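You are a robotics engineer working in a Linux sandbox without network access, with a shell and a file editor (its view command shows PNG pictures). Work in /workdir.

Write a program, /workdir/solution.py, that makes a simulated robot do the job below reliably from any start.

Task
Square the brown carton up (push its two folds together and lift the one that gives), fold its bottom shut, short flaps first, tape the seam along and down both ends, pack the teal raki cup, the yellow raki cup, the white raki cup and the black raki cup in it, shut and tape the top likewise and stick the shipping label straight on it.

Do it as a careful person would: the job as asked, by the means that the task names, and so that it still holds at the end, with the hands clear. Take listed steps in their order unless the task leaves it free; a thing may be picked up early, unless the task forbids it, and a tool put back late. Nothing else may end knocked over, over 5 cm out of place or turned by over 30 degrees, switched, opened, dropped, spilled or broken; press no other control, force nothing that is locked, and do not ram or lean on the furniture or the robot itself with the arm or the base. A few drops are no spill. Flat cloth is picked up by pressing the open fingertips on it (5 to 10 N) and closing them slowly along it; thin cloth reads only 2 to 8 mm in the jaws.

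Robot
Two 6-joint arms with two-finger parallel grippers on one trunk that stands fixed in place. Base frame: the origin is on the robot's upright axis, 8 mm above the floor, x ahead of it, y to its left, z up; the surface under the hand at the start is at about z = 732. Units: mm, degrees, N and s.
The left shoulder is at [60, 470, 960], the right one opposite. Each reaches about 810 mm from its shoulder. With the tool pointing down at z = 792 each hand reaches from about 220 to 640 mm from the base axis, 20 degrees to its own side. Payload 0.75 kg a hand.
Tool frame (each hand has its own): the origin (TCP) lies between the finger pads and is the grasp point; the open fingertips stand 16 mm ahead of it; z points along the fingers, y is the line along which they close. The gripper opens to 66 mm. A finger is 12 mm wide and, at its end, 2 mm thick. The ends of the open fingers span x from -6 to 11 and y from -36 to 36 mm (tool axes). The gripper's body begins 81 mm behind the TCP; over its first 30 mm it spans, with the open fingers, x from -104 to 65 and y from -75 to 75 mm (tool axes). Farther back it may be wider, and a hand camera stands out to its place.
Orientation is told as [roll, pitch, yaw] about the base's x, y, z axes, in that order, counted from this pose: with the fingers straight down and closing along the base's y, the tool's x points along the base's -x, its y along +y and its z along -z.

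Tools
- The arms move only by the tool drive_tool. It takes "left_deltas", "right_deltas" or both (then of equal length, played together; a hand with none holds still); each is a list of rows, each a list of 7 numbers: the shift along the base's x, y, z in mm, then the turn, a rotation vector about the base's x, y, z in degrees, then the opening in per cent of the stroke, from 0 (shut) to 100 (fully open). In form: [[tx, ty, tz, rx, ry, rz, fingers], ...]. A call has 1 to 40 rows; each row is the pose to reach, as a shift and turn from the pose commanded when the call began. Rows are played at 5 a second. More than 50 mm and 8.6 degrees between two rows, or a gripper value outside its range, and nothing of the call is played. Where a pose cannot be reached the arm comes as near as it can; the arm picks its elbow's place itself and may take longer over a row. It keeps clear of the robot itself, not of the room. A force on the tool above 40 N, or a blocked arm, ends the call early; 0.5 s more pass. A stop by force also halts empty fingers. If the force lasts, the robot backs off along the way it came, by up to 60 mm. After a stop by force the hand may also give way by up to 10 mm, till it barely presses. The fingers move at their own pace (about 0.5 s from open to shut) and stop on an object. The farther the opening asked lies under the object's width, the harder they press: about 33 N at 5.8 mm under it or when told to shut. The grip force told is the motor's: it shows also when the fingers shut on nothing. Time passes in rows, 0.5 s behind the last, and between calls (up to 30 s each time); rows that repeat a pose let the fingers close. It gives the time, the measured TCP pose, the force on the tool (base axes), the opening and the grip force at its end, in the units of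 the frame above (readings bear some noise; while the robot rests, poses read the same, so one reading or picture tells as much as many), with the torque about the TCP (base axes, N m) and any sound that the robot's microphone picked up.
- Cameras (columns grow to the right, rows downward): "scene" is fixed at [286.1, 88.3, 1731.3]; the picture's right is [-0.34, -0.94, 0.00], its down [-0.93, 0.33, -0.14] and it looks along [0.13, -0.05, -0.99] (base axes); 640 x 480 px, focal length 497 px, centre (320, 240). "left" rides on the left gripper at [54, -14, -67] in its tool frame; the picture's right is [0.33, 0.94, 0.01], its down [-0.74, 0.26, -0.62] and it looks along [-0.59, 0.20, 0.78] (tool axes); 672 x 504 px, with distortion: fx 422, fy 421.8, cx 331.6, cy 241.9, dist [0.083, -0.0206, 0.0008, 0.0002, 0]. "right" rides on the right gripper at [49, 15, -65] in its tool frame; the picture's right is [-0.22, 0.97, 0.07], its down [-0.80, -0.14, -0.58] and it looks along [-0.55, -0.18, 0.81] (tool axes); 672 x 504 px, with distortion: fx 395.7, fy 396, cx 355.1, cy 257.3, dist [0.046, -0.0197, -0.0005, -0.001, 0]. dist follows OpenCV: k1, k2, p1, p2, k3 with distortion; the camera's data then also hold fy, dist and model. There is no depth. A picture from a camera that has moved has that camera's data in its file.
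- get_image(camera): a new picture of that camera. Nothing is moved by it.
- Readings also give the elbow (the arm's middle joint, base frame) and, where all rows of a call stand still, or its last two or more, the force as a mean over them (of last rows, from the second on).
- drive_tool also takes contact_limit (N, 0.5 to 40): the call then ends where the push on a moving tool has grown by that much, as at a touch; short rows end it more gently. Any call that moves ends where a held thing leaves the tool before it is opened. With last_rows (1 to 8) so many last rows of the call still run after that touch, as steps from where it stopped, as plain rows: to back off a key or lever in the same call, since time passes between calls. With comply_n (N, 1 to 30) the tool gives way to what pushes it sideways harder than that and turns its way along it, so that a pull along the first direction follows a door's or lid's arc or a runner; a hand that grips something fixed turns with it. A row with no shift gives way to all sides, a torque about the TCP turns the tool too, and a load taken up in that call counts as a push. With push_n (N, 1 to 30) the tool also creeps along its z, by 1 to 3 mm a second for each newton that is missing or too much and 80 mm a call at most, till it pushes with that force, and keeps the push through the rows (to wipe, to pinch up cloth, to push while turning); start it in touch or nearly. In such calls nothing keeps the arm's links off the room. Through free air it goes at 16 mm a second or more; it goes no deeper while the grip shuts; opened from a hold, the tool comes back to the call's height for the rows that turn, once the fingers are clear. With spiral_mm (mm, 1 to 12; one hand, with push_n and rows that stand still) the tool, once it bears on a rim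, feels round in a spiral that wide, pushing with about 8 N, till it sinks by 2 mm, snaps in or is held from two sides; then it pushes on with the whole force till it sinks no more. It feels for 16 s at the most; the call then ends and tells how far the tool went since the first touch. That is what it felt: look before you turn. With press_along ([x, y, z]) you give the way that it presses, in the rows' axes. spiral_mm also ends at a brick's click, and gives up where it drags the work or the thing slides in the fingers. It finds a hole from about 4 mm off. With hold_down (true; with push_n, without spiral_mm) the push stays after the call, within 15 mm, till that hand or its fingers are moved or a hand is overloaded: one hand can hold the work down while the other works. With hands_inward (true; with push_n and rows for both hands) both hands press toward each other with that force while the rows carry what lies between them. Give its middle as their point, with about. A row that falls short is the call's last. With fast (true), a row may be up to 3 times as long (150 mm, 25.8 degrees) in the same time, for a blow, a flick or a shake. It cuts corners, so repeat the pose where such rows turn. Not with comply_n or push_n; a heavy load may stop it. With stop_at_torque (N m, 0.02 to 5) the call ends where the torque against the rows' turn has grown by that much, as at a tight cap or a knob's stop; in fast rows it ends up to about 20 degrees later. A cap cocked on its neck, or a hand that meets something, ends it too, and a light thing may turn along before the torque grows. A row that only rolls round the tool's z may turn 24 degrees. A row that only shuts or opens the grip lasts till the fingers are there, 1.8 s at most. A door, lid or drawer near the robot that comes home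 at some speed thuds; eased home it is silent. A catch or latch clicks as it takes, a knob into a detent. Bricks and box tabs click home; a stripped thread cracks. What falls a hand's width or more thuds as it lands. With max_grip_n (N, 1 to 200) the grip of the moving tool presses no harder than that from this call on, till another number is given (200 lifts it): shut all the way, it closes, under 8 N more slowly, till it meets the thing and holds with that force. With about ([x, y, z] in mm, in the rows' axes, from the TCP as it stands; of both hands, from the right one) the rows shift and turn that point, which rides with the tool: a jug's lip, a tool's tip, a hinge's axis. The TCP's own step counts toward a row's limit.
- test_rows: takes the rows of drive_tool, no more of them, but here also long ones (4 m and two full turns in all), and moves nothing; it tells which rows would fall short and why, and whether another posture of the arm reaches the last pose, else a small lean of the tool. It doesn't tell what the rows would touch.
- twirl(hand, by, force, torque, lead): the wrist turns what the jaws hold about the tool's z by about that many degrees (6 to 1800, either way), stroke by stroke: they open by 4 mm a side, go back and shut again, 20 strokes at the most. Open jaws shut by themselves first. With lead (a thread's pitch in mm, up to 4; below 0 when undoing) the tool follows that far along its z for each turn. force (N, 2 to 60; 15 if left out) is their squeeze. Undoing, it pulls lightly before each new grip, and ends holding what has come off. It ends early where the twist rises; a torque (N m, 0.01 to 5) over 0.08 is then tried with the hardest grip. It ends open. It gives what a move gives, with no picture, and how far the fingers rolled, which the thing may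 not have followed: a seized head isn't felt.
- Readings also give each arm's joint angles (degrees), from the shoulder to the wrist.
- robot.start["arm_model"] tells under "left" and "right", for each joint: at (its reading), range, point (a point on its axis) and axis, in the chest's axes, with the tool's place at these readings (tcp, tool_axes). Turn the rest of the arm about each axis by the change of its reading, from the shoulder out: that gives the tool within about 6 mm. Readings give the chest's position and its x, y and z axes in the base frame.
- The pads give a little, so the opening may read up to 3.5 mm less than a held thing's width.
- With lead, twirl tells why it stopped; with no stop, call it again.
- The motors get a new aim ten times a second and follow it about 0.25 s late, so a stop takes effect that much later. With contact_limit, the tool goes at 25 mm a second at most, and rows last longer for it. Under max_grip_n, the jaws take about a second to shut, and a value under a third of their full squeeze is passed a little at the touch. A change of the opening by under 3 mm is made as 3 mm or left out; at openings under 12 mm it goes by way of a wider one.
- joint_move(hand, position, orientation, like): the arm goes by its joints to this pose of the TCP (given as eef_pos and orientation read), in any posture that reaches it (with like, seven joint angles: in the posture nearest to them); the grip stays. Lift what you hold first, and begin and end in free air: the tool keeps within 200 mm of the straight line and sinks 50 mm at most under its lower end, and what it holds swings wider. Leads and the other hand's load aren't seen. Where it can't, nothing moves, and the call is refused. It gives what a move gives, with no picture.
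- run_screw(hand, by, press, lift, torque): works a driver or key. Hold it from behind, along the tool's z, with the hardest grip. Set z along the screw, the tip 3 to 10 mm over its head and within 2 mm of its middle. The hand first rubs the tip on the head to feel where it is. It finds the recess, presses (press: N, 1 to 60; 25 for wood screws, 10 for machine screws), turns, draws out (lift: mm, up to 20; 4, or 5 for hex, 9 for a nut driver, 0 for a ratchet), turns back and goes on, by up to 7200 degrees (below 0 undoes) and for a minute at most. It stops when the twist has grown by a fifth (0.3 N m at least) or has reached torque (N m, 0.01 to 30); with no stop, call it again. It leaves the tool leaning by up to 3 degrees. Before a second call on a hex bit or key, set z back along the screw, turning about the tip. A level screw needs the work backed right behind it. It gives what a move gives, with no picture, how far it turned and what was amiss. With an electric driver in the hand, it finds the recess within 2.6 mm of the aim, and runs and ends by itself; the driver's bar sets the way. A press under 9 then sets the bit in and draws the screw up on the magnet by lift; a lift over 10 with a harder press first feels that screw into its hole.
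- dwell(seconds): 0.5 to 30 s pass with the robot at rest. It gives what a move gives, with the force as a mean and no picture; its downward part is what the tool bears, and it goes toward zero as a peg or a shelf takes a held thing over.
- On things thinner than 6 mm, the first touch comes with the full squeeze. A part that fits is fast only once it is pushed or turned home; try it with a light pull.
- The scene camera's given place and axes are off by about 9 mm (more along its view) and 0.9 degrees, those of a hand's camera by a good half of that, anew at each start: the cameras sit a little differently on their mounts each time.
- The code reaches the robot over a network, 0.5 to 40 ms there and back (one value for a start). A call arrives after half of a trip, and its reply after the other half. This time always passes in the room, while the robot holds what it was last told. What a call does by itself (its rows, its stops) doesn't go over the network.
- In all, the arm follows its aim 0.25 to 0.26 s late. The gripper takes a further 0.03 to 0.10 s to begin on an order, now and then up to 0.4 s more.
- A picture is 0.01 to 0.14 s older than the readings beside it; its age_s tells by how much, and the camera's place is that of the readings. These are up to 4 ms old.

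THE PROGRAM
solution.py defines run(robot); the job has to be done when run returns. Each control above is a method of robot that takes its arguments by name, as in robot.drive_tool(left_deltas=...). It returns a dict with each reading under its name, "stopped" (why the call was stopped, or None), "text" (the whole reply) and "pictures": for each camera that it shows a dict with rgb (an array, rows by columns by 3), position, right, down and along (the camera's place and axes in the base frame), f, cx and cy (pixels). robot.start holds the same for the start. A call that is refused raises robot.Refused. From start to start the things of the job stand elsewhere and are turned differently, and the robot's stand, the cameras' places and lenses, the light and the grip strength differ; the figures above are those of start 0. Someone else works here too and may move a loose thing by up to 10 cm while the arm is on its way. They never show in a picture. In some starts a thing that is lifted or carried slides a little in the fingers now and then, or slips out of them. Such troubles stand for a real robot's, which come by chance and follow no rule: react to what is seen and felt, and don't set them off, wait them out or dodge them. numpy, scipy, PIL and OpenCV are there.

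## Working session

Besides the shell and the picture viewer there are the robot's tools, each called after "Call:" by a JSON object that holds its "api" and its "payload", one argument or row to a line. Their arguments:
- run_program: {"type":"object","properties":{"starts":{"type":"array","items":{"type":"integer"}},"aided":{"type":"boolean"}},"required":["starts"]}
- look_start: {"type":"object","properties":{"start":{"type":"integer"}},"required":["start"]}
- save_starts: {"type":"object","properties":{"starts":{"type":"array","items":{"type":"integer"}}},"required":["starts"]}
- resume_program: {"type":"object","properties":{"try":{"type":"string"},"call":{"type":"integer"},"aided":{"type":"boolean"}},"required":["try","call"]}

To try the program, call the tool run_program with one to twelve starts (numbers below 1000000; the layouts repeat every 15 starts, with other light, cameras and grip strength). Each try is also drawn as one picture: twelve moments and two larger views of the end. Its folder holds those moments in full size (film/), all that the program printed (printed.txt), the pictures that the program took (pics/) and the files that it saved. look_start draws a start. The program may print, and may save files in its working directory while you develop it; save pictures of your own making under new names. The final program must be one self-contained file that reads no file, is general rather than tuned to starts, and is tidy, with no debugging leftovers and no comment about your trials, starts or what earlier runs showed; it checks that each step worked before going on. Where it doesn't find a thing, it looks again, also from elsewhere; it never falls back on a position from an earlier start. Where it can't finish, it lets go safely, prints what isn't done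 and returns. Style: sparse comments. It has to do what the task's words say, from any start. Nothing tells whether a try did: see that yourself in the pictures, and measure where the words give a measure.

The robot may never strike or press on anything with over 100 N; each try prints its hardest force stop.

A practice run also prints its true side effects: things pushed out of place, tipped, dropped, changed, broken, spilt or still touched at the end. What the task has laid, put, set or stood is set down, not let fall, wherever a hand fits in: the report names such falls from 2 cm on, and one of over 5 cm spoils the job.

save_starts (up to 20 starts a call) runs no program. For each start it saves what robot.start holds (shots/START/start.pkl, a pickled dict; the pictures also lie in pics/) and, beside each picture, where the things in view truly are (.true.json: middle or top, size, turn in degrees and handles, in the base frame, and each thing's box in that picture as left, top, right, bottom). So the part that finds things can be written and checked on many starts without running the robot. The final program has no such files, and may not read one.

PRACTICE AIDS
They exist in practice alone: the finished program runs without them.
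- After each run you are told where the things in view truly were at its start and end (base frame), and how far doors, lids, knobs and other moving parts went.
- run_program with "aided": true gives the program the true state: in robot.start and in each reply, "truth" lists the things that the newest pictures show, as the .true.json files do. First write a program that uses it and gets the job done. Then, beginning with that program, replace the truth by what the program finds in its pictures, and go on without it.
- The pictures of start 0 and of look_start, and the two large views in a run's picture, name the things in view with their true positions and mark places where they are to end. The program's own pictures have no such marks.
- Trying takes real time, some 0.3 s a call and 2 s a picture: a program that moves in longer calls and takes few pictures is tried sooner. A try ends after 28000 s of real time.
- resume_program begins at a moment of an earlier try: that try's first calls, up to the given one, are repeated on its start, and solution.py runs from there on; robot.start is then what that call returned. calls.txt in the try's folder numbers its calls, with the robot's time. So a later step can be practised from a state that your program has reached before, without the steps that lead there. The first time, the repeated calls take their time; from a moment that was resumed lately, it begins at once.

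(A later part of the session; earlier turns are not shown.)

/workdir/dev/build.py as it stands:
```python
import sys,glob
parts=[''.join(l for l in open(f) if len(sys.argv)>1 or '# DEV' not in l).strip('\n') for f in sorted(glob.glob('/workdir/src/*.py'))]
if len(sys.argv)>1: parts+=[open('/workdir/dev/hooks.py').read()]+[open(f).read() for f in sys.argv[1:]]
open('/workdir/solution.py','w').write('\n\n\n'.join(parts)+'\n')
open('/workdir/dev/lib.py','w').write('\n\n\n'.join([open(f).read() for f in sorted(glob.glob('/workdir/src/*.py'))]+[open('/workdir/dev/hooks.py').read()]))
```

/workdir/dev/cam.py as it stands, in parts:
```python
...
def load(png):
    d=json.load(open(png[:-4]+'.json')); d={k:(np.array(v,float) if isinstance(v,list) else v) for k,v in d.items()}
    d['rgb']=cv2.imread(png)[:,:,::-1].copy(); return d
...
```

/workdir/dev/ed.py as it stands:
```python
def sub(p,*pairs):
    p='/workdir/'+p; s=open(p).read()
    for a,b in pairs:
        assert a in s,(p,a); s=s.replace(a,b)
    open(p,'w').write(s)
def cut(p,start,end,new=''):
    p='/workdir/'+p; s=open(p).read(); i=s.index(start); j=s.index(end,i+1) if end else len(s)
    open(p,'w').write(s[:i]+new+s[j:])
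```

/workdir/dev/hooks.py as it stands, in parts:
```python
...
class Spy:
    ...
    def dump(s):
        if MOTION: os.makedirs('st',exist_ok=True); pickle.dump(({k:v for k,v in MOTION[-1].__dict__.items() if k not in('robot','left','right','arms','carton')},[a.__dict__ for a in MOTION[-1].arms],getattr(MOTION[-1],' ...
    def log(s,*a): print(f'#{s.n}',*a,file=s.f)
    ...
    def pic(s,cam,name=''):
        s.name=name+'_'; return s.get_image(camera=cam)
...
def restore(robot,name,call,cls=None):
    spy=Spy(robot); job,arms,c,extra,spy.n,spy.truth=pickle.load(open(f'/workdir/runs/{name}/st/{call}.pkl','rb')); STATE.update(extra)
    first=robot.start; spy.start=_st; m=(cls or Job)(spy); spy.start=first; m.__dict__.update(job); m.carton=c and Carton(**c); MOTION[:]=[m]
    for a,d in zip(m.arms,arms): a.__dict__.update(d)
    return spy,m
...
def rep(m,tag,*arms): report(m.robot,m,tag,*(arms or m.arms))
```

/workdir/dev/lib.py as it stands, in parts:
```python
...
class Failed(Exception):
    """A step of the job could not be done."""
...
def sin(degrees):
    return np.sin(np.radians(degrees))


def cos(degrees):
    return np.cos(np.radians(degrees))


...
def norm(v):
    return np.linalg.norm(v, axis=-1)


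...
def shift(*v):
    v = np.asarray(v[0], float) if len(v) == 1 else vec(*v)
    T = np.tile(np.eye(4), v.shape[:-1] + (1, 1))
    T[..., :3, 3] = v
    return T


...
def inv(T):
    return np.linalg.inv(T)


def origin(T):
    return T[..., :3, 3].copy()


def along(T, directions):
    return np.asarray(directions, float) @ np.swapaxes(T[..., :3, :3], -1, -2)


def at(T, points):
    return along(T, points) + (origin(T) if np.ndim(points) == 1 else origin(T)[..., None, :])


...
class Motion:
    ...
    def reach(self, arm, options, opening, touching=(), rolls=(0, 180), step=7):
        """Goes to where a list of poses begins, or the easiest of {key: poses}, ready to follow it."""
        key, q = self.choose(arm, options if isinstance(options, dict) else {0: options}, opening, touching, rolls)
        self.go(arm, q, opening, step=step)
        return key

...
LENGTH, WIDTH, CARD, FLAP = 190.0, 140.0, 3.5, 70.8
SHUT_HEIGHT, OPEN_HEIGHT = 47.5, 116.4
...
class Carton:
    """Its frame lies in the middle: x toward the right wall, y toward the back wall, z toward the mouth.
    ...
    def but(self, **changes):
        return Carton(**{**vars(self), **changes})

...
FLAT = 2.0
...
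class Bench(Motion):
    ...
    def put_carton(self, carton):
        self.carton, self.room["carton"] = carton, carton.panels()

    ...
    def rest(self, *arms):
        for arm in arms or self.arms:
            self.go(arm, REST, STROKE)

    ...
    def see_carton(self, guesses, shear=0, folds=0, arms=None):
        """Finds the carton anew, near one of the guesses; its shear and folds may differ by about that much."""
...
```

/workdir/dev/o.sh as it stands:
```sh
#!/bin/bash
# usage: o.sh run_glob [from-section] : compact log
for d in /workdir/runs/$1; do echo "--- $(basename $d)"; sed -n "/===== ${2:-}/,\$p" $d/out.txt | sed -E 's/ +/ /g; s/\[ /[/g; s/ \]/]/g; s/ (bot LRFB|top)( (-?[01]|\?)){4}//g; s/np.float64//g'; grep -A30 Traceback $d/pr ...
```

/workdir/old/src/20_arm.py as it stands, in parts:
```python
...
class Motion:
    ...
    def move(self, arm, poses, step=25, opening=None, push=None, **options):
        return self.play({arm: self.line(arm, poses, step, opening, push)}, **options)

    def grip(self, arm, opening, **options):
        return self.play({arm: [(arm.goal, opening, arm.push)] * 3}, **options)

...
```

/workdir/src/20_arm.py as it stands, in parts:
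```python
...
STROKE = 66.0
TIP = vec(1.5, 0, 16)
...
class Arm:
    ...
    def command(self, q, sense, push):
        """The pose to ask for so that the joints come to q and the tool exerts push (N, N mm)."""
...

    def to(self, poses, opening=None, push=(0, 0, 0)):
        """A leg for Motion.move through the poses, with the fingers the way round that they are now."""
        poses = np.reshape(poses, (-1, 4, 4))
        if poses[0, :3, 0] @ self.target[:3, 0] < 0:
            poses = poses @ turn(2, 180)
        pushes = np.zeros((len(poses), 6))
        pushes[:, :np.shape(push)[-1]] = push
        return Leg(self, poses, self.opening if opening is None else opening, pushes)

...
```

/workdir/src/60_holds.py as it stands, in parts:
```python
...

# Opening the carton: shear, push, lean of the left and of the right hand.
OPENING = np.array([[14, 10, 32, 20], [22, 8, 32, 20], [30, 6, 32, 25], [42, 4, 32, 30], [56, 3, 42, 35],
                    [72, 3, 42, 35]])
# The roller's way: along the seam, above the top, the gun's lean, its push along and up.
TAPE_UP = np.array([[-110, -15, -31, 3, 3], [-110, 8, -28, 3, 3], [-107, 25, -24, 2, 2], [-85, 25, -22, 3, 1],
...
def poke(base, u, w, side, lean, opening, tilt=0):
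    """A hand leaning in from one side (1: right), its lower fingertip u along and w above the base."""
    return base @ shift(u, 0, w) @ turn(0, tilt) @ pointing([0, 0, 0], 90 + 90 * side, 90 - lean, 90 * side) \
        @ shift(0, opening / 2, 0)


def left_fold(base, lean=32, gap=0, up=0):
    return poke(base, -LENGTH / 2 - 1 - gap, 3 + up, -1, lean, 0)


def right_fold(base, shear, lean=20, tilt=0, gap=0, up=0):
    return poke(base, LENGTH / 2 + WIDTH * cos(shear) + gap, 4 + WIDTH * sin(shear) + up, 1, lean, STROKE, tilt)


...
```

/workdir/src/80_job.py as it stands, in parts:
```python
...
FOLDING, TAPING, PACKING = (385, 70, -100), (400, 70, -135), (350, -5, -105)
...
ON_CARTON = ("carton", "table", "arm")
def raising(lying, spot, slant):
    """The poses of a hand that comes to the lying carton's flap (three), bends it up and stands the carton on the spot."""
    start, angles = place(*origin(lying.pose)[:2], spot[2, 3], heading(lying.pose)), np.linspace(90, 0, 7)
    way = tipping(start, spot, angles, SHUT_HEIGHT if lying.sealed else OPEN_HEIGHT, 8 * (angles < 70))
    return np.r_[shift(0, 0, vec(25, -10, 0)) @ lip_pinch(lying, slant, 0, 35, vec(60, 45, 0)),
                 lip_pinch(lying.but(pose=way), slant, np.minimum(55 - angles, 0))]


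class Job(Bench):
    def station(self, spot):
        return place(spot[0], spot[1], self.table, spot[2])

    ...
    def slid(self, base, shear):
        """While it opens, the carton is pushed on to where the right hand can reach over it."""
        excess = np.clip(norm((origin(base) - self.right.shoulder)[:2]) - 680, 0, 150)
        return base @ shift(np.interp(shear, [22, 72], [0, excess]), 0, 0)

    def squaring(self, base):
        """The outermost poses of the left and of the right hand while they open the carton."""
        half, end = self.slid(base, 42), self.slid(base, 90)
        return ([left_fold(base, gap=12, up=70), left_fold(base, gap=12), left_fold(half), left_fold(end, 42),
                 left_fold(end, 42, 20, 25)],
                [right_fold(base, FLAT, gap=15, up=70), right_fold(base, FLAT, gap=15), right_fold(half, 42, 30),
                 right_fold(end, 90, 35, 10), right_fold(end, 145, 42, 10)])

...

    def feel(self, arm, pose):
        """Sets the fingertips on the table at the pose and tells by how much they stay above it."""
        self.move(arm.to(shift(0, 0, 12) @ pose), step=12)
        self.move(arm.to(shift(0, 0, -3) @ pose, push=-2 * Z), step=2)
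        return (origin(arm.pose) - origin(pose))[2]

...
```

```bash
cd /workdir && dev/o.sh '066_start[12]' stand | cut -c1-200; sed -n '42,47p' runs/066_start2/out.txt | cut -c1-200; cat exp/flip2.py exp/label.py exp/label2.py
```

```text
--- 066_start1
#196 ===== stand t 422.5
#199 lip wall 84 84 96 bot LRFB 0 0 1 2 [402 97 734][0 0 -123] L e[0 -4 3] F[-1 1 6] w18
#201 raise wall 84 84 960 [397 104 743][-6 0 -123] L e[0 0 1] F[0 0 -1] w9
#202 raise wall 84 84 96 bot LRFB 0 0 1 -9 [384 107 766][-18 0 -120] L e[2 1 1] F[1 -1 -2] w4
#203 raise wall 84 84 96 bot LRFB 0 0 1 -3 [362 109 795][-32 0 -115] L e[1 1 -1] F[1 1 -2] w3
#204 raise wall 84 84 96 bot LRFB 0 0 1 -3 [357 102 811][-42 -1 -112] L e[1 1 -2] F[-1 1 -1] w3
#205 raise wall 83 83 97 bot LRFB 0 0 1 -6 [354 99 823][-51 0 -110] L e[0 0 1] F[-2 0 1] w3
#206 raise wall 82 82 98 bot LRFB 0 0 1 -5 [359 95 829][-61 0 -108] L e[4 -3 11] F[-1 0 6] w4
#207 raise wall 82 82 98 bot LRFB 0 0 1 2 [372 91 838][-70 0 -108] L e[11 -4 31] F[2 -2 14] w8
#217 carton [376 75 849][0 0 -109] 95.34085090007858 [6.9 9.5 -3.4 4.3] 0.87 off[-5.2 -10.4 -0.1 0. 0. -9.] true 81 [0.8 0. 0. 0.4]
#217 END t 470.8 cpu 35
--- 066_start2
#226 ===== stand t 498.9
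#229 lip wall 88 88 92 [369 124 734][0 0 -114] L e[-1 -4 3] F[-3 2 5] w19
#231 raise wall 88 88 923 [363 129 742][-7 0 -114] L e[1 0 2] F[-1 -1 -1] w7
#232 raise wall 87 87 93 bot LRFB 0 -0 0 -9 [352 130 767][-19 0 -112] L e[2 1 1] F[1 0 -1] w4
#233 raise wall 87 87 93 [335 127 800][-34 0 -109] L e[0 0 0] F[-1 0 -2] w3
#234 raise wall 87 87 93 [332 117 817][-44 0 -107] L e[-2 0 -2] F[-3 1 -1] w3
#235 raise wall 87 87 93 [322 112 834][-59 0 -105] L e[-2 1 -3] F[-3 0 -1] w3
#236 raise wall 86 86 94 [320 105 845][-73 0 -102] L e[-1 2 -2] F[-2 2 -1] w3
#237 raise wall 84 84 96 [318 96 850][-89 0 -99] L e[0 1 -1] F[-3 1 -1] w3
#248 carton [386 74 848][0 0 -100] 83.07836697553968 [3.3 4.2 2.3 6.2] 0.9 off[2.1 -1.5 0.1 -0. -0. -0.1] true 84 [0.5 -0. 0.2 0.]
#248 END t 548.1 cpu 38
#208 upright wall   ? 100  80 bot LRFB   0   ?   0   0 top   0   ?   0   0 [371 140 745][   0    7 -115] L e[2 4 0] F[ 6  5 -2] w0 R e[ 1 -2  4] F[-4 -9 10] w66
#211 cycle wall   ? 100  80 bot LRFB   0   ?   0   0 top   0   ?   0   0 [365 129 734][   0    0 -114] L e[ 0  1 -2] F[-2 -1  0] w0 R e[4 1 3] F[2 3 4] w66
#213 cycle wall   ? 101  79 bot LRFB   0   ?   0   0 top   0   ?   0   0 [366 126 734][   0    0 -114] L e[ 0  1 -2] F[-1  0  0] w0 R e[ 3 -1  3] F[3 3 3] w66
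#215 cycle wall   ? 101  79 bot LRFB   0   ?   0   0 top   0   ?   0   0 [368 125 734][   0    0 -113] L e[ 0  1 -2] F[-1  0 -1] w0 R e[ 5 -1  2] F[2 2 4] w66
#217 cycle wall   ? 101  79 bot LRFB   0   ?   0   0 top   0   ?   0   0 [368 124 734][   0    0 -114] L e[ 0  1 -2] F[-1  0  0] w0 R e[4 0 2] F[2 2 3] w66
#226 carton [365 122 805][  90    0 -114] 90.75571314231208 [0. 0. 0. 0.] 0.97 off[ 1.1 -0.2  0.2  0.1  0.1 -0.3] true 91 [ 0.  -0.   0.5  0. ]
def run(robot):
    spy,m,e=restore(robot,'050_start7',199); L,R=m.arms; c=Carton(shift(423,95,866)@turn(2,-130)@turn(0,-90),92.5); zt=749.7
    mid,hm=(405,60),-115
    def PP(k):
        a=180*np.clip((k-.15)/.7,0,1); xy=[np.interp(k,[0,.15,.85,.95],[p,q,q,r]) for p,q,r in zip(origin(c.pose),mid,(380,0))]
        yaw=np.interp(k,[0,.15,.85,.95],[heading(c.pose),hm,hm,-90]); z=np.interp(k,[0,.15,.85,.95,1],[99,155,155,85,64])+zt
        return shift(*xy,z)@turn(2,yaw)@turn(0,-90+a)@shift(0,-17,0)
    A=lambda P,g=0:clasp(P,c,L,90,g,(17,0),35,15,-1); B=lambda P,g=0:clasp(P,c,R,113,g,(17,0),23,-15,1)
    for k,y in ((10,0),(12,0),(13,0),(14,0),(14.3,0),(14.6,0),(15,0),(16,0),(17,0),(18,0),(19,0),(20,0)):
        P=shift(0,y,0)@PP(k/20); both(m,A(P),B(P),12 if k<20 else 3,P[:3,0]*10,-P[:3,0]*10)
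        t=true_carton(spy.fresh); spy.log(k,y,*[at(inv(t.pose)@a.pose,[[1.5,31,16],[1.5,-31,16]]).round().ravel() for a in m.arms],L.force,R.force,spy.angles()[-16:])
        if t.pose[2,3]<835 and k<18: break
    if k==20: both(m,A(P,20),B(P,20),4); report(spy,m,'off',L,R); both(m,shift(0,0,150)@A(P,50),shift(0,0,150)@B(P,50),20)
    spy.pic('scene'); spy.dump()
def run(robot):
    spy,m,e=restore(robot,'049_start7',182); L,R=m.arms; zt=749.7; c=true_carton(spy.fresh)
    m.move(L,shift(0,30,100)@L.target); m.move(R,shift(-30,-120,60)@R.target)
    B=shift(570,-307,825)@turn(2,-26); d=B[:3,0]
    m.move(R,shift(0,0,100)@R.target)
    G=lambda s,h=0,p=20:aim(at(B,[s,0,h]),-26,p,ROLL)
    def log(tag): t=spy.fresh.get('shipping label'); spy.log(tag,t and (at(inv(R.pose),t['centre']).round(),t['centre'],t['yaw'],t['tilt'],t['foot_top_z']),'e',difference(R.target,R.pose)[:3].round(),R.force,R.width,R.q.round())
    ROLL=90; r=rate(R,[G(-80,60),G(-80),G(-39),G(-60,80),G(-130,120)],True)
    m.play({R:m.sweep(R,r[3],24)}); m.move(R,G(-80)); spy.pic('right','before'); m.move(R,G(-39),5); log('at'); m.grip(R,0,max_grip_n=200); log('grip'); spy.pic('right','grip')
    for s,h in ((-45,3),(-60,10),(-90,25),(-130,50),(-130,120)):
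        m.move(R,G(s,h),5); log(f's{s}')
        if s in(-60,-130): spy.pic('right',f's{s}')
    spy.dump()
def run(robot):
    spy,m,e=restore(robot,'057_start7',199); L,R=m.arms; zt=749.7
    B=shift(423,95,zt+164)@turn(2,50)@shift(0,-15,0)
    G=lambda s,h=0,p=20:aim(at(B,[s,0,h]),50,p,90)
    H=lambda s,l,h:aim(at(B,[s,l,h+4]),-45,50)
    def log(tag): t=spy.fresh.get('shipping label'); spy.log(tag,t and (at(inv(B),t['centre']).round(),t['yaw'],t['tilt'],t['foot_top_z']),fmt(spy.box()[0]),*[(difference(a.target,a.pose)[:3].round(),a.force.round(),a.width) for a in m.arms])
    m.move(R,shift(0,0,70)@R.target); m.play({R:m.sweep(R,R.ik(G(-39,100,10),R.goal),step=4)}); spy.log(R.q); log('over')
    for s,h,p in ((-37,45,5),(-37,35,5),(-38,28,8),(-39,20,13),(-40,12,20),(-41,5,27)):
        m.move(R,G(s,h,p),4); log(f'h{h}')
    spy.pic('right','laid')
    m.play({L:m.sweep(L,L.ik(H(25,0,50)),0)}); m.move(L,H(25,0,10),8); spy.pic('left','laid'); m.move(L,H(25,0,0),3,push=[0,0,-5]); log('press')
    m.move(R,G(-41,9,27),2,opening=8); m.grip(R,8); log('open'); spy.pic('left','open')
    for s in (-50,-60,-80):
        m.move(R,G(s,9,27),3); log(f's{s}')
    m.move(R,G(-120,60,27)); spy.pic('left','free'); m.move(L,H(25,0,15),5); log('Lup')
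    for s,l in ((0,0),(-40,0)):
        m.move(L,H(s,l,15),8); m.move(L,H(s,l,0),3,push=[0,0,-5]); m.move(L,H(s,l,15),5); log('dab')
    m.move(L,H(0,40,70)); spy.pic('left','done'); spy.pic('right','done'); spy.dump()
```

```bash
cd /workdir && cat > /tmp/e.py <<'EOF'
import sys; sys.path.insert(0,'/workdir/dev')
from ed import *
sub('src/60_holds.py',('''# Opening the carton: shear, push, lean of the left and of the right hand.
OPENING = np.array([[14, 10, 32, 20], [22, 8, 32, 20], [30, 6, 32, 25], [42, 4, 32, 30], [56, 3, 42, 35],
                    [72, 3, 42, 35]])
''',''),
('''def left_fold(base, lean=32, gap=0, up=0):
    return poke(base, -LENGTH / 2 - 1 - gap, 3 + up, -1, lean, 0)
''','''def left_fold(base, gap=0, up=0):
    return poke(base, -LENGTH / 2 - 1.5 - gap, up, -1, 40, 0)
'''),
('4 + WIDTH * sin(shear) + up, 1','CARD + WIDTH * sin(shear) + up, 1'))
sub('src/20_arm.py',('''    def to(self, poses''','''    def strength(self, direction):
        """The hardest push that way which the arm does not take for being blocked."""
        slack, taut = [origin(self.command(self.goal, self.sense, np.r_[f * direction, 0, 0, 0])) for f in (0, 10)]
        return 10 * 46 / norm(taut - slack)

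    def to(self, poses'''))
sub('src/80_job.py',('''left_fold(half), left_fold(end, 42),
                 left_fold(end, 42, 20, 25)],''','''left_fold(end), left_fold(end, 20, 25)],'''))
cut('src/80_job.py','    def feel(',None,'''    def squeeze(self, base, shear, force, up, step=4):
        """Pushes the two folds together, with the right one as high as it is at that shear."""
        left, right = self.arms
        push = force * along(base, [cos(0.42 * shear), 0, sin(0.42 * shear)])
        base = self.slid(base, shear)
        self.move(left.to(left_fold(base, up=-1), push=push * [1, 1, 0] - 3 * Z),
                  right.to(right_fold(base, shear, np.interp(shear, [24, 56], [20, 35]), up=up), push=-push), step=step)
        lower = min(at(right.pose, TIP + np.outer([-1, 1], Y) * STROKE / 2), key=lambda tip: tip[2])
        rep(self, f'push {shear} {force:.0f} {at(inv(base) @ left.pose, TIP)} {at(inv(base), lower)}')  # DEV
        return at(left.pose, TIP), lower

    def crack(self, base):
        """Opens the flat carton by a hand's width. It gives only to fingertips right on the lines of its folds."""
        left, right = self.arms
        bias = 0
        for wanted in (7.6, 6.8, 8.4, 7.6, 6.0, 9.2):
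            for _ in range(4):
                self.move(left.to(left_fold(base, 10, 10)), right.to(right_fold(base, 0, gap=12, up=8)), step=8)
                self.move(left.to(left_fold(base, 8, -2), push=-2 * Z),
                          right.to(right_fold(base, 0, gap=12, up=-7), push=-2 * Z), step=2)
                floor, low = origin(right.pose)[2] - origin(right_fold(base, 0, up=-2.8))[2], at(left.pose, TIP)[2]
                up = floor + bias + wanted - 8.4
                self.move(right.to([right_fold(base, FLAT, gap=gap, up=up) for gap in (8, 3)]), step=2)
                a, b = self.squeeze(base, FLAT, 2, up, 2)
                miss = wanted - (b[2] - base[2, 3] - floor + (a[2] - low) * WIDTH / LENGTH)
                self.robot.log('floor', floor, 'miss', miss)  # DEV
                if abs(miss) < 0.6:
                    break
                bias += 0.8 * miss
                self.squeeze(base, FLAT, 0, up)
            if abs(norm(b - a) - LENGTH - WIDTH) > 6:
                raise Failed("the fingertips missed the carton's folds")
            hardest = min(15, left.strength(base[:3, 0]), right.strength(base[:3, 0]))
            flat = norm(np.subtract(*self.squeeze(base, FLAT, 6, up, 2)))
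            for shear, force in ((6, 9), (10, hardest - 2), (14, hardest), (20, hardest - 2), (26, 8)):
                a, b = self.squeeze(base, shear, force, up, 3)
            self.robot.log('shrunk', flat - norm(b - a))  # DEV
            if norm(b - a) < flat - 3.5:
                return up
            for shear, force in ((10, 6), (FLAT, 3), (FLAT, 0)):
                self.squeeze(base, shear, force, up)
        raise Failed("the flat carton does not give")

    def square(self):
        left, right = self.arms
        base = self.carton.base
        for arm, poses, opening in zip(self.arms, self.squaring(base), (0, STROKE)):
            self.reach(arm, poses, opening, ON_CARTON)
        high = self.crack(base)
        for shear, force in ((32, 6), (42, 4), (56, 3), (72, 3)):
            self.squeeze(base, shear, force, high)
        base = self.slid(base, 90)
        for shear in (80, 88, 95):
            self.move(left.to(left_fold(base, up=shear - 75), push=2 * base[:3, 0]),
                      right.to(right_fold(base, shear, 35, 10, up=high), push=along(base, [-3, 0, -6])), step=5)
        rep(self, 'upright')  # DEV
        self.move(left.to([left_fold(base, 25, 25), left_fold(base, 170, 170)]), step=12)
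        arc = [right_fold(base, shear, 42, 10, up=high) for shear in range(95, 146, 10)]
        for _ in range(4):
            self.move(right.to(arc[1:], push=along(base, [-1, 0, -6])), step=7)
            rep(self, 'far', right)  # DEV
            self.move(right.to(arc[-2::-1], push=-4 * Z), step=7)
            rep(self, 'cycle', right)  # DEV
        self.move(right.to([right_fold(base, shear, 38, 10, up=high + up) for shear, up in ((90, 2), (84, 2), (82, 40))]), step=4)
        self.put_carton(Carton.lying(base, 89))
        self.see_carton([self.carton], shear=8)

    def stand_up(self, spot):
        arm, lying = self.left, self.carton
        ways = {slant: raising(lying, self.station(spot), slant) for slant in (30, 40, 15, 0)}
        self.rest(self.right)
        way = ways[self.reach(arm, ways, 30, ("carton", "arm"))]
        self.move(arm.to(way[1:3]), step=7)
        rep(self, 'on', arm)  # DEV
        self.grip([arm], 0, max_grip_n=200)
        rep(self, 'lip', arm)  # DEV
        for pose in way[3:]:
            self.move(arm.to(pose), step=7)
            rep(self, 'raise', arm)  # DEV
        self.move(arm.to(shift(0, 0, -20) @ way[-1]), step=3)
        rep(self, 'down', arm)  # DEV
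        self.grip([arm], 24)
        self.move(arm.to(way[-1] @ shift(0, 0, -60)), step=10)
        self.put_carton(lying.but(pose=self.station(spot) @ shift(0, 0, SHUT_HEIGHT if lying.sealed else OPEN_HEIGHT)))
        self.see_carton([self.carton], shear=4, folds=4)
''')
sub('src/80_job.py',('8 * (angles < 70))','np.interp(angles, [0, 20, 45, 80], [20, 25, 15, 0]))'))
EOF
python3 /tmp/e.py && cat > exp/res.py <<'EOF'
def guarded(spy,m,steps):
    import traceback
    try:
        for name,step in steps:
            spy.log('=====',name,'t',spy.last['clock']); step()
    except Failed as e: spy.log('FAILED',e,[f.name+str(f.lineno) for f in traceback.extract_tb(e.__traceback__)][1:]); spy.pic('scene','fail')
    spy.log('END t',spy.last['clock'],'cpu',round(time.process_time())); spy.dump()
def auto(robot,*points):
    "restores whichever of the points this try was resumed from"
    def miss(p):
        arms=pickle.load(open(f'/workdir/runs/{p[0]}/st/{p[1]}.pkl','rb'))[1]
        return sum(norm(origin(a['told'])-robot.start[a['name']+'_eef_pos']) for a in arms)
    return restore(robot,*min(points,key=miss))
EOF
cat exp/res.py >> dev/hooks.py; rm exp/res.py; cat > exp/x.py <<'EOF'
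def run(robot):
    spy,m=auto(robot,('066_start1',150),('066_start2',183),('066_start6',171))
    guarded(spy,m,[('square',m.square),('stand',lambda:m.stand_up(FOLDING))])
EOF
python3 dev/build.py exp/x.py
```

```text
(no output)
```

Call:
{"api": "resume_program", "payload": {
  "try": "066_start1",
  "call": 150,
  "aided": true
}}

```text
start 1: the program ran to its end; ended at 521 s after 129 calls; force stops 0; side effects: pk carton is still touched; picture: runs/070_start1/film.png
truly, at the start (base frame, mm): teal raki cup middle [432.0, -163.0, 759.0], turned 63.0 degrees; brown carton inside top [460.0, 289.0, 808.0], turned -108.0 degrees; yellow raki cup middle [378.0, 8.0, 759.0], turned -8.0 degrees; white raki cup middle [311.0, -171.0, 759.0], turned 150.0 degrees; black raki cup middle [465.0, -69.0, 759.0], turned 8.0 degrees; shipping label middle [581.0, -146.0, 809.0], turned -113.0 degrees; label feeder middle [605.0, -157.0, 772.0], turned -113.0 degrees; brown carton back bottom flap middle [378.0, 168.0, 745.0], turned to 0.0 degrees (shut 90.0, open 0.0); brown carton right bottom flap middle [374.0, 143.0, 738.0], turned to -0.0 degrees (shut 90.0, open 0.0); brown carton right wall middle [448.0, 119.0, 738.0], turned to 2.0 degrees (shut 90.0, open 0.0); brown carton right top flap middle [522.0, 96.0, 738.0], turned to -0.0 degrees (shut 90.0, open 0.0); brown carton back wall middle [456.0, 143.0, 745.0], turned to 178.0 degrees (shut 90.0, open 0.0); brown carton back top flap middle [533.0, 119.0, 745.0], turned to 0.0 degrees (shut 90.0, open 0.0); brown carton front bottom flap middle [421.0, 301.0, 736.0], turned to 0.0 degrees (shut 90.0, open 0.0); brown carton left bottom flap middle [432.0, 324.0, 742.0], turned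 to 0.0 degrees (shut 90.0, open 0.0); brown carton left wall middle [506.0, 301.0, 742.0], turned to 2.0 degrees (shut 90.0, open 0.0)
truly, at the end (base frame, mm): brown carton middle [469.0, 216.0, 738.0], turned -122.0 degrees; teal raki cup middle [432.0, -163.0, 759.0], turned 63.0 degrees; brown carton inside top [435.0, 236.0, 810.0], turned -122.0 degrees; yellow raki cup middle [376.0, -241.0, 759.0], turned -29.0 degrees; white raki cup middle [311.0, -171.0, 759.0], turned 150.0 degrees; black raki cup middle [478.0, -247.0, 759.0], turned -6.0 degrees; shipping label middle [581.0, -146.0, 809.0], turned -113.0 degrees; brown carton back wall middle [394.0, 98.0, 744.0], turned to 178.0 degrees (shut 90.0, open 0.0); brown carton left wall middle [483.0, 237.0, 745.0], turned to 2.0 degrees (shut 90.0, open 0.0); brown carton back bottom flap middle [325.0, 141.0, 744.0], turned to 0.0 degrees (shut 90.0, open 0.0); brown carton left top flap middle [548.0, 195.0, 745.0], turned to 0.0 degrees (shut 90.0, open 0.0); brown carton back top flap middle [463.0, 54.0, 744.0], turned to 0.5 degrees (shut 90.0, open 0.0); brown carton left bottom flap middle [417.0, 278.0, 745.0], turned to 0.4 degrees (shut 90.0, open 0.0); brown carton front top flap middle [538.0, 172.0, 738.0], turned to 0.0 degrees (shut 90.0, open 0.0); brown carton front bottom flap middle [400.0, 259.0, 738.0], turned to -0.0 degrees (shut 90.0, open 0.0); red tape gun middle [423.0, 497.0, 763.0], turned 18.0 degrees
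truly, parts that move: brown carton back bottom flap turns from 90 (shut) to 0 (open) degrees: 0 at the start, 0 to 0 on the way, 0 at the end; brown carton right bottom flap turns from 90 (shut) to 0 (open) degrees: -0 at the start, -0 to -0 on the way, -0 at the end; brown carton right wall turns from 90 (shut) to 0 (open) degrees: 2 at the start, 2 to 2 on the way, 2 at the end; brown carton right top flap turns from 90 (shut) to 0 (open) degrees: -0 at the start, -0.1 to -0 on the way, -0 at the end; brown carton back wall turns from 90 (shut) to 0 (open) degrees: 178 at the start, 178 to 178 on the way, 178 at the end; brown carton back top flap turns from 90 (shut) to 0 (open) degrees: 0 at the start, 0 to 0.5 on the way, 0.5 at the end; brown carton front bottom flap turns from 90 (shut) to 0 (open) degrees: 0 at the start, 0 to 0 on the way, -0 at the end; brown carton left bottom flap turns from 90 (shut) to 0 (open) degrees: 0 at the start, 0 to 0.4 on the way, 0.4 at the end
```

Call:
{"api": "resume_program", "payload": {
  "try": "066_start6",
  "call": 171,
  "aided": true
}}

```text
start 6: the program ran to its end; ended at 636 s after 143 calls; force stops 0; side effects: none; picture: runs/071_start6/film.png
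truly, at the start (base frame, mm): brown carton middle [390.0, 214.0, 749.0], turned -59.0 degrees; teal raki cup middle [431.0, -74.0, 773.0], turned -154.0 degrees; brown carton inside top [356.0, 194.0, 821.0], turned -59.0 degrees; yellow raki cup middle [589.0, -26.0, 773.0], turned -177.0 degrees; white raki cup middle [358.0, -27.0, 773.0], turned 64.0 degrees; black raki cup middle [519.0, -14.0, 773.0], turned 145.0 degrees; shipping label middle [560.0, -167.0, 823.0], turned -120.0 degrees; brown carton left wall middle [377.0, 236.0, 756.0], turned to 2.0 degrees (shut 90.0, open 0.0); brown carton left bottom flap middle [311.0, 195.0, 756.0], turned to 0.0 degrees (shut 90.0, open 0.0); brown carton front bottom flap middle [320.0, 172.0, 749.0], turned to -0.0 degrees (shut 90.0, open 0.0); brown carton left top flap middle [443.0, 276.0, 756.0], turned to 0.0 degrees (shut 90.0, open 0.0); brown carton front top flap middle [459.0, 257.0, 749.0], turned to -0.0 degrees (shut 90.0, open 0.0); brown carton back wall middle [463.0, 95.0, 758.0], turned to 178.0 degrees (shut 90.0, open 0.0); brown carton back bottom flap middle [394.0, 53.0, 758.0], turned to 0.0 degrees (shut 90.0, open 0.0); brown carton back top flap middle [532.0, 137.0, 758.0], turned to 0.0 degrees (shut 90.0, open 0.0); label feeder middle [583.0, -180.0, 785.0], turned -120.0 degrees
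truly, at the end (base frame, mm): brown carton middle [320.0, 92.0, 864.0], turned -99.0 degrees; teal raki cup middle [426.0, -202.0, 773.0], turned -158.0 degrees; brown carton inside top [391.0, 81.0, 904.0], turned -99.0 degrees; yellow raki cup middle [503.0, -275.0, 773.0], turned 150.0 degrees; white raki cup middle [325.0, -202.0, 773.0], turned 59.0 degrees; black raki cup middle [425.0, -278.0, 773.0], turned 85.0 degrees; shipping label middle [560.0, -167.0, 823.0], turned -120.0 degrees; brown carton right bottom flap middle [375.0, -20.0, 941.0], turned to -0.0 degrees (shut 90.0, open 0.0); brown carton left bottom flap middle [405.0, 171.0, 941.0], turned to 0.0 degrees (shut 90.0, open 0.0); brown carton front bottom flap middle [321.0, 92.0, 945.0], turned to 1.1 degrees (shut 90.0, open 0.0); brown carton right wall middle [375.0, -20.0, 864.0], turned to 85.2 degrees (shut 90.0, open 0.0); brown carton left wall middle [405.0, 171.0, 864.0], turned to 85.2 degrees (shut 90.0, open 0.0); brown carton back bottom flap middle [464.0, 58.0, 945.0], turned to -6.4 degrees (shut 90.0, open 0.0); brown carton back wall middle [460.0, 59.0, 864.0], turned to 94.8 degrees (shut 90.0, open 0.0); brown carton right top flap middle [375.0, -20.0, 787.0], turned to -0.0 degrees (shut 90.0, open 0.0); brown carton left top flap middle [405.0, 171.0, 787.0], turned to 0.4 degrees (shut 90.0, open 0.0)
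truly, parts that move: brown carton left wall turns from 90 (shut) to 0 (open) degrees: 2 at the start, 2 to 135 on the way, 85.2 at the end; brown carton left bottom flap turns from 90 (shut) to 0 (open) degrees: 0 at the start, 0 to 0 on the way, 0 at the end; brown carton front bottom flap turns from 90 (shut) to 0 (open) degrees: -0 at the start, -0 to 3.2 on the way, 1.1 at the end; brown carton left top flap turns from 90 (shut) to 0 (open) degrees: 0 at the start, 0 to 0.5 on the way, 0.4 at the end; brown carton front top flap turns from 90 (shut) to 0 (open) degrees: -0 at the start, -0.1 to 1.6 on the way, 1.6 at the end; brown carton back wall turns from 90 (shut) to 0 (open) degrees: 178 at the start, 45 to 178 on the way, 94.8 at the end; brown carton back bottom flap turns from 90 (shut) to 0 (open) degrees: 0 at the start, -25.9 to 1.2 on the way, -6.4 at the end; brown carton back top flap turns from 90 (shut) to 0 (open) degrees: 0 at the start, 0 to 0.9 on the way, 0.9 at the end
```

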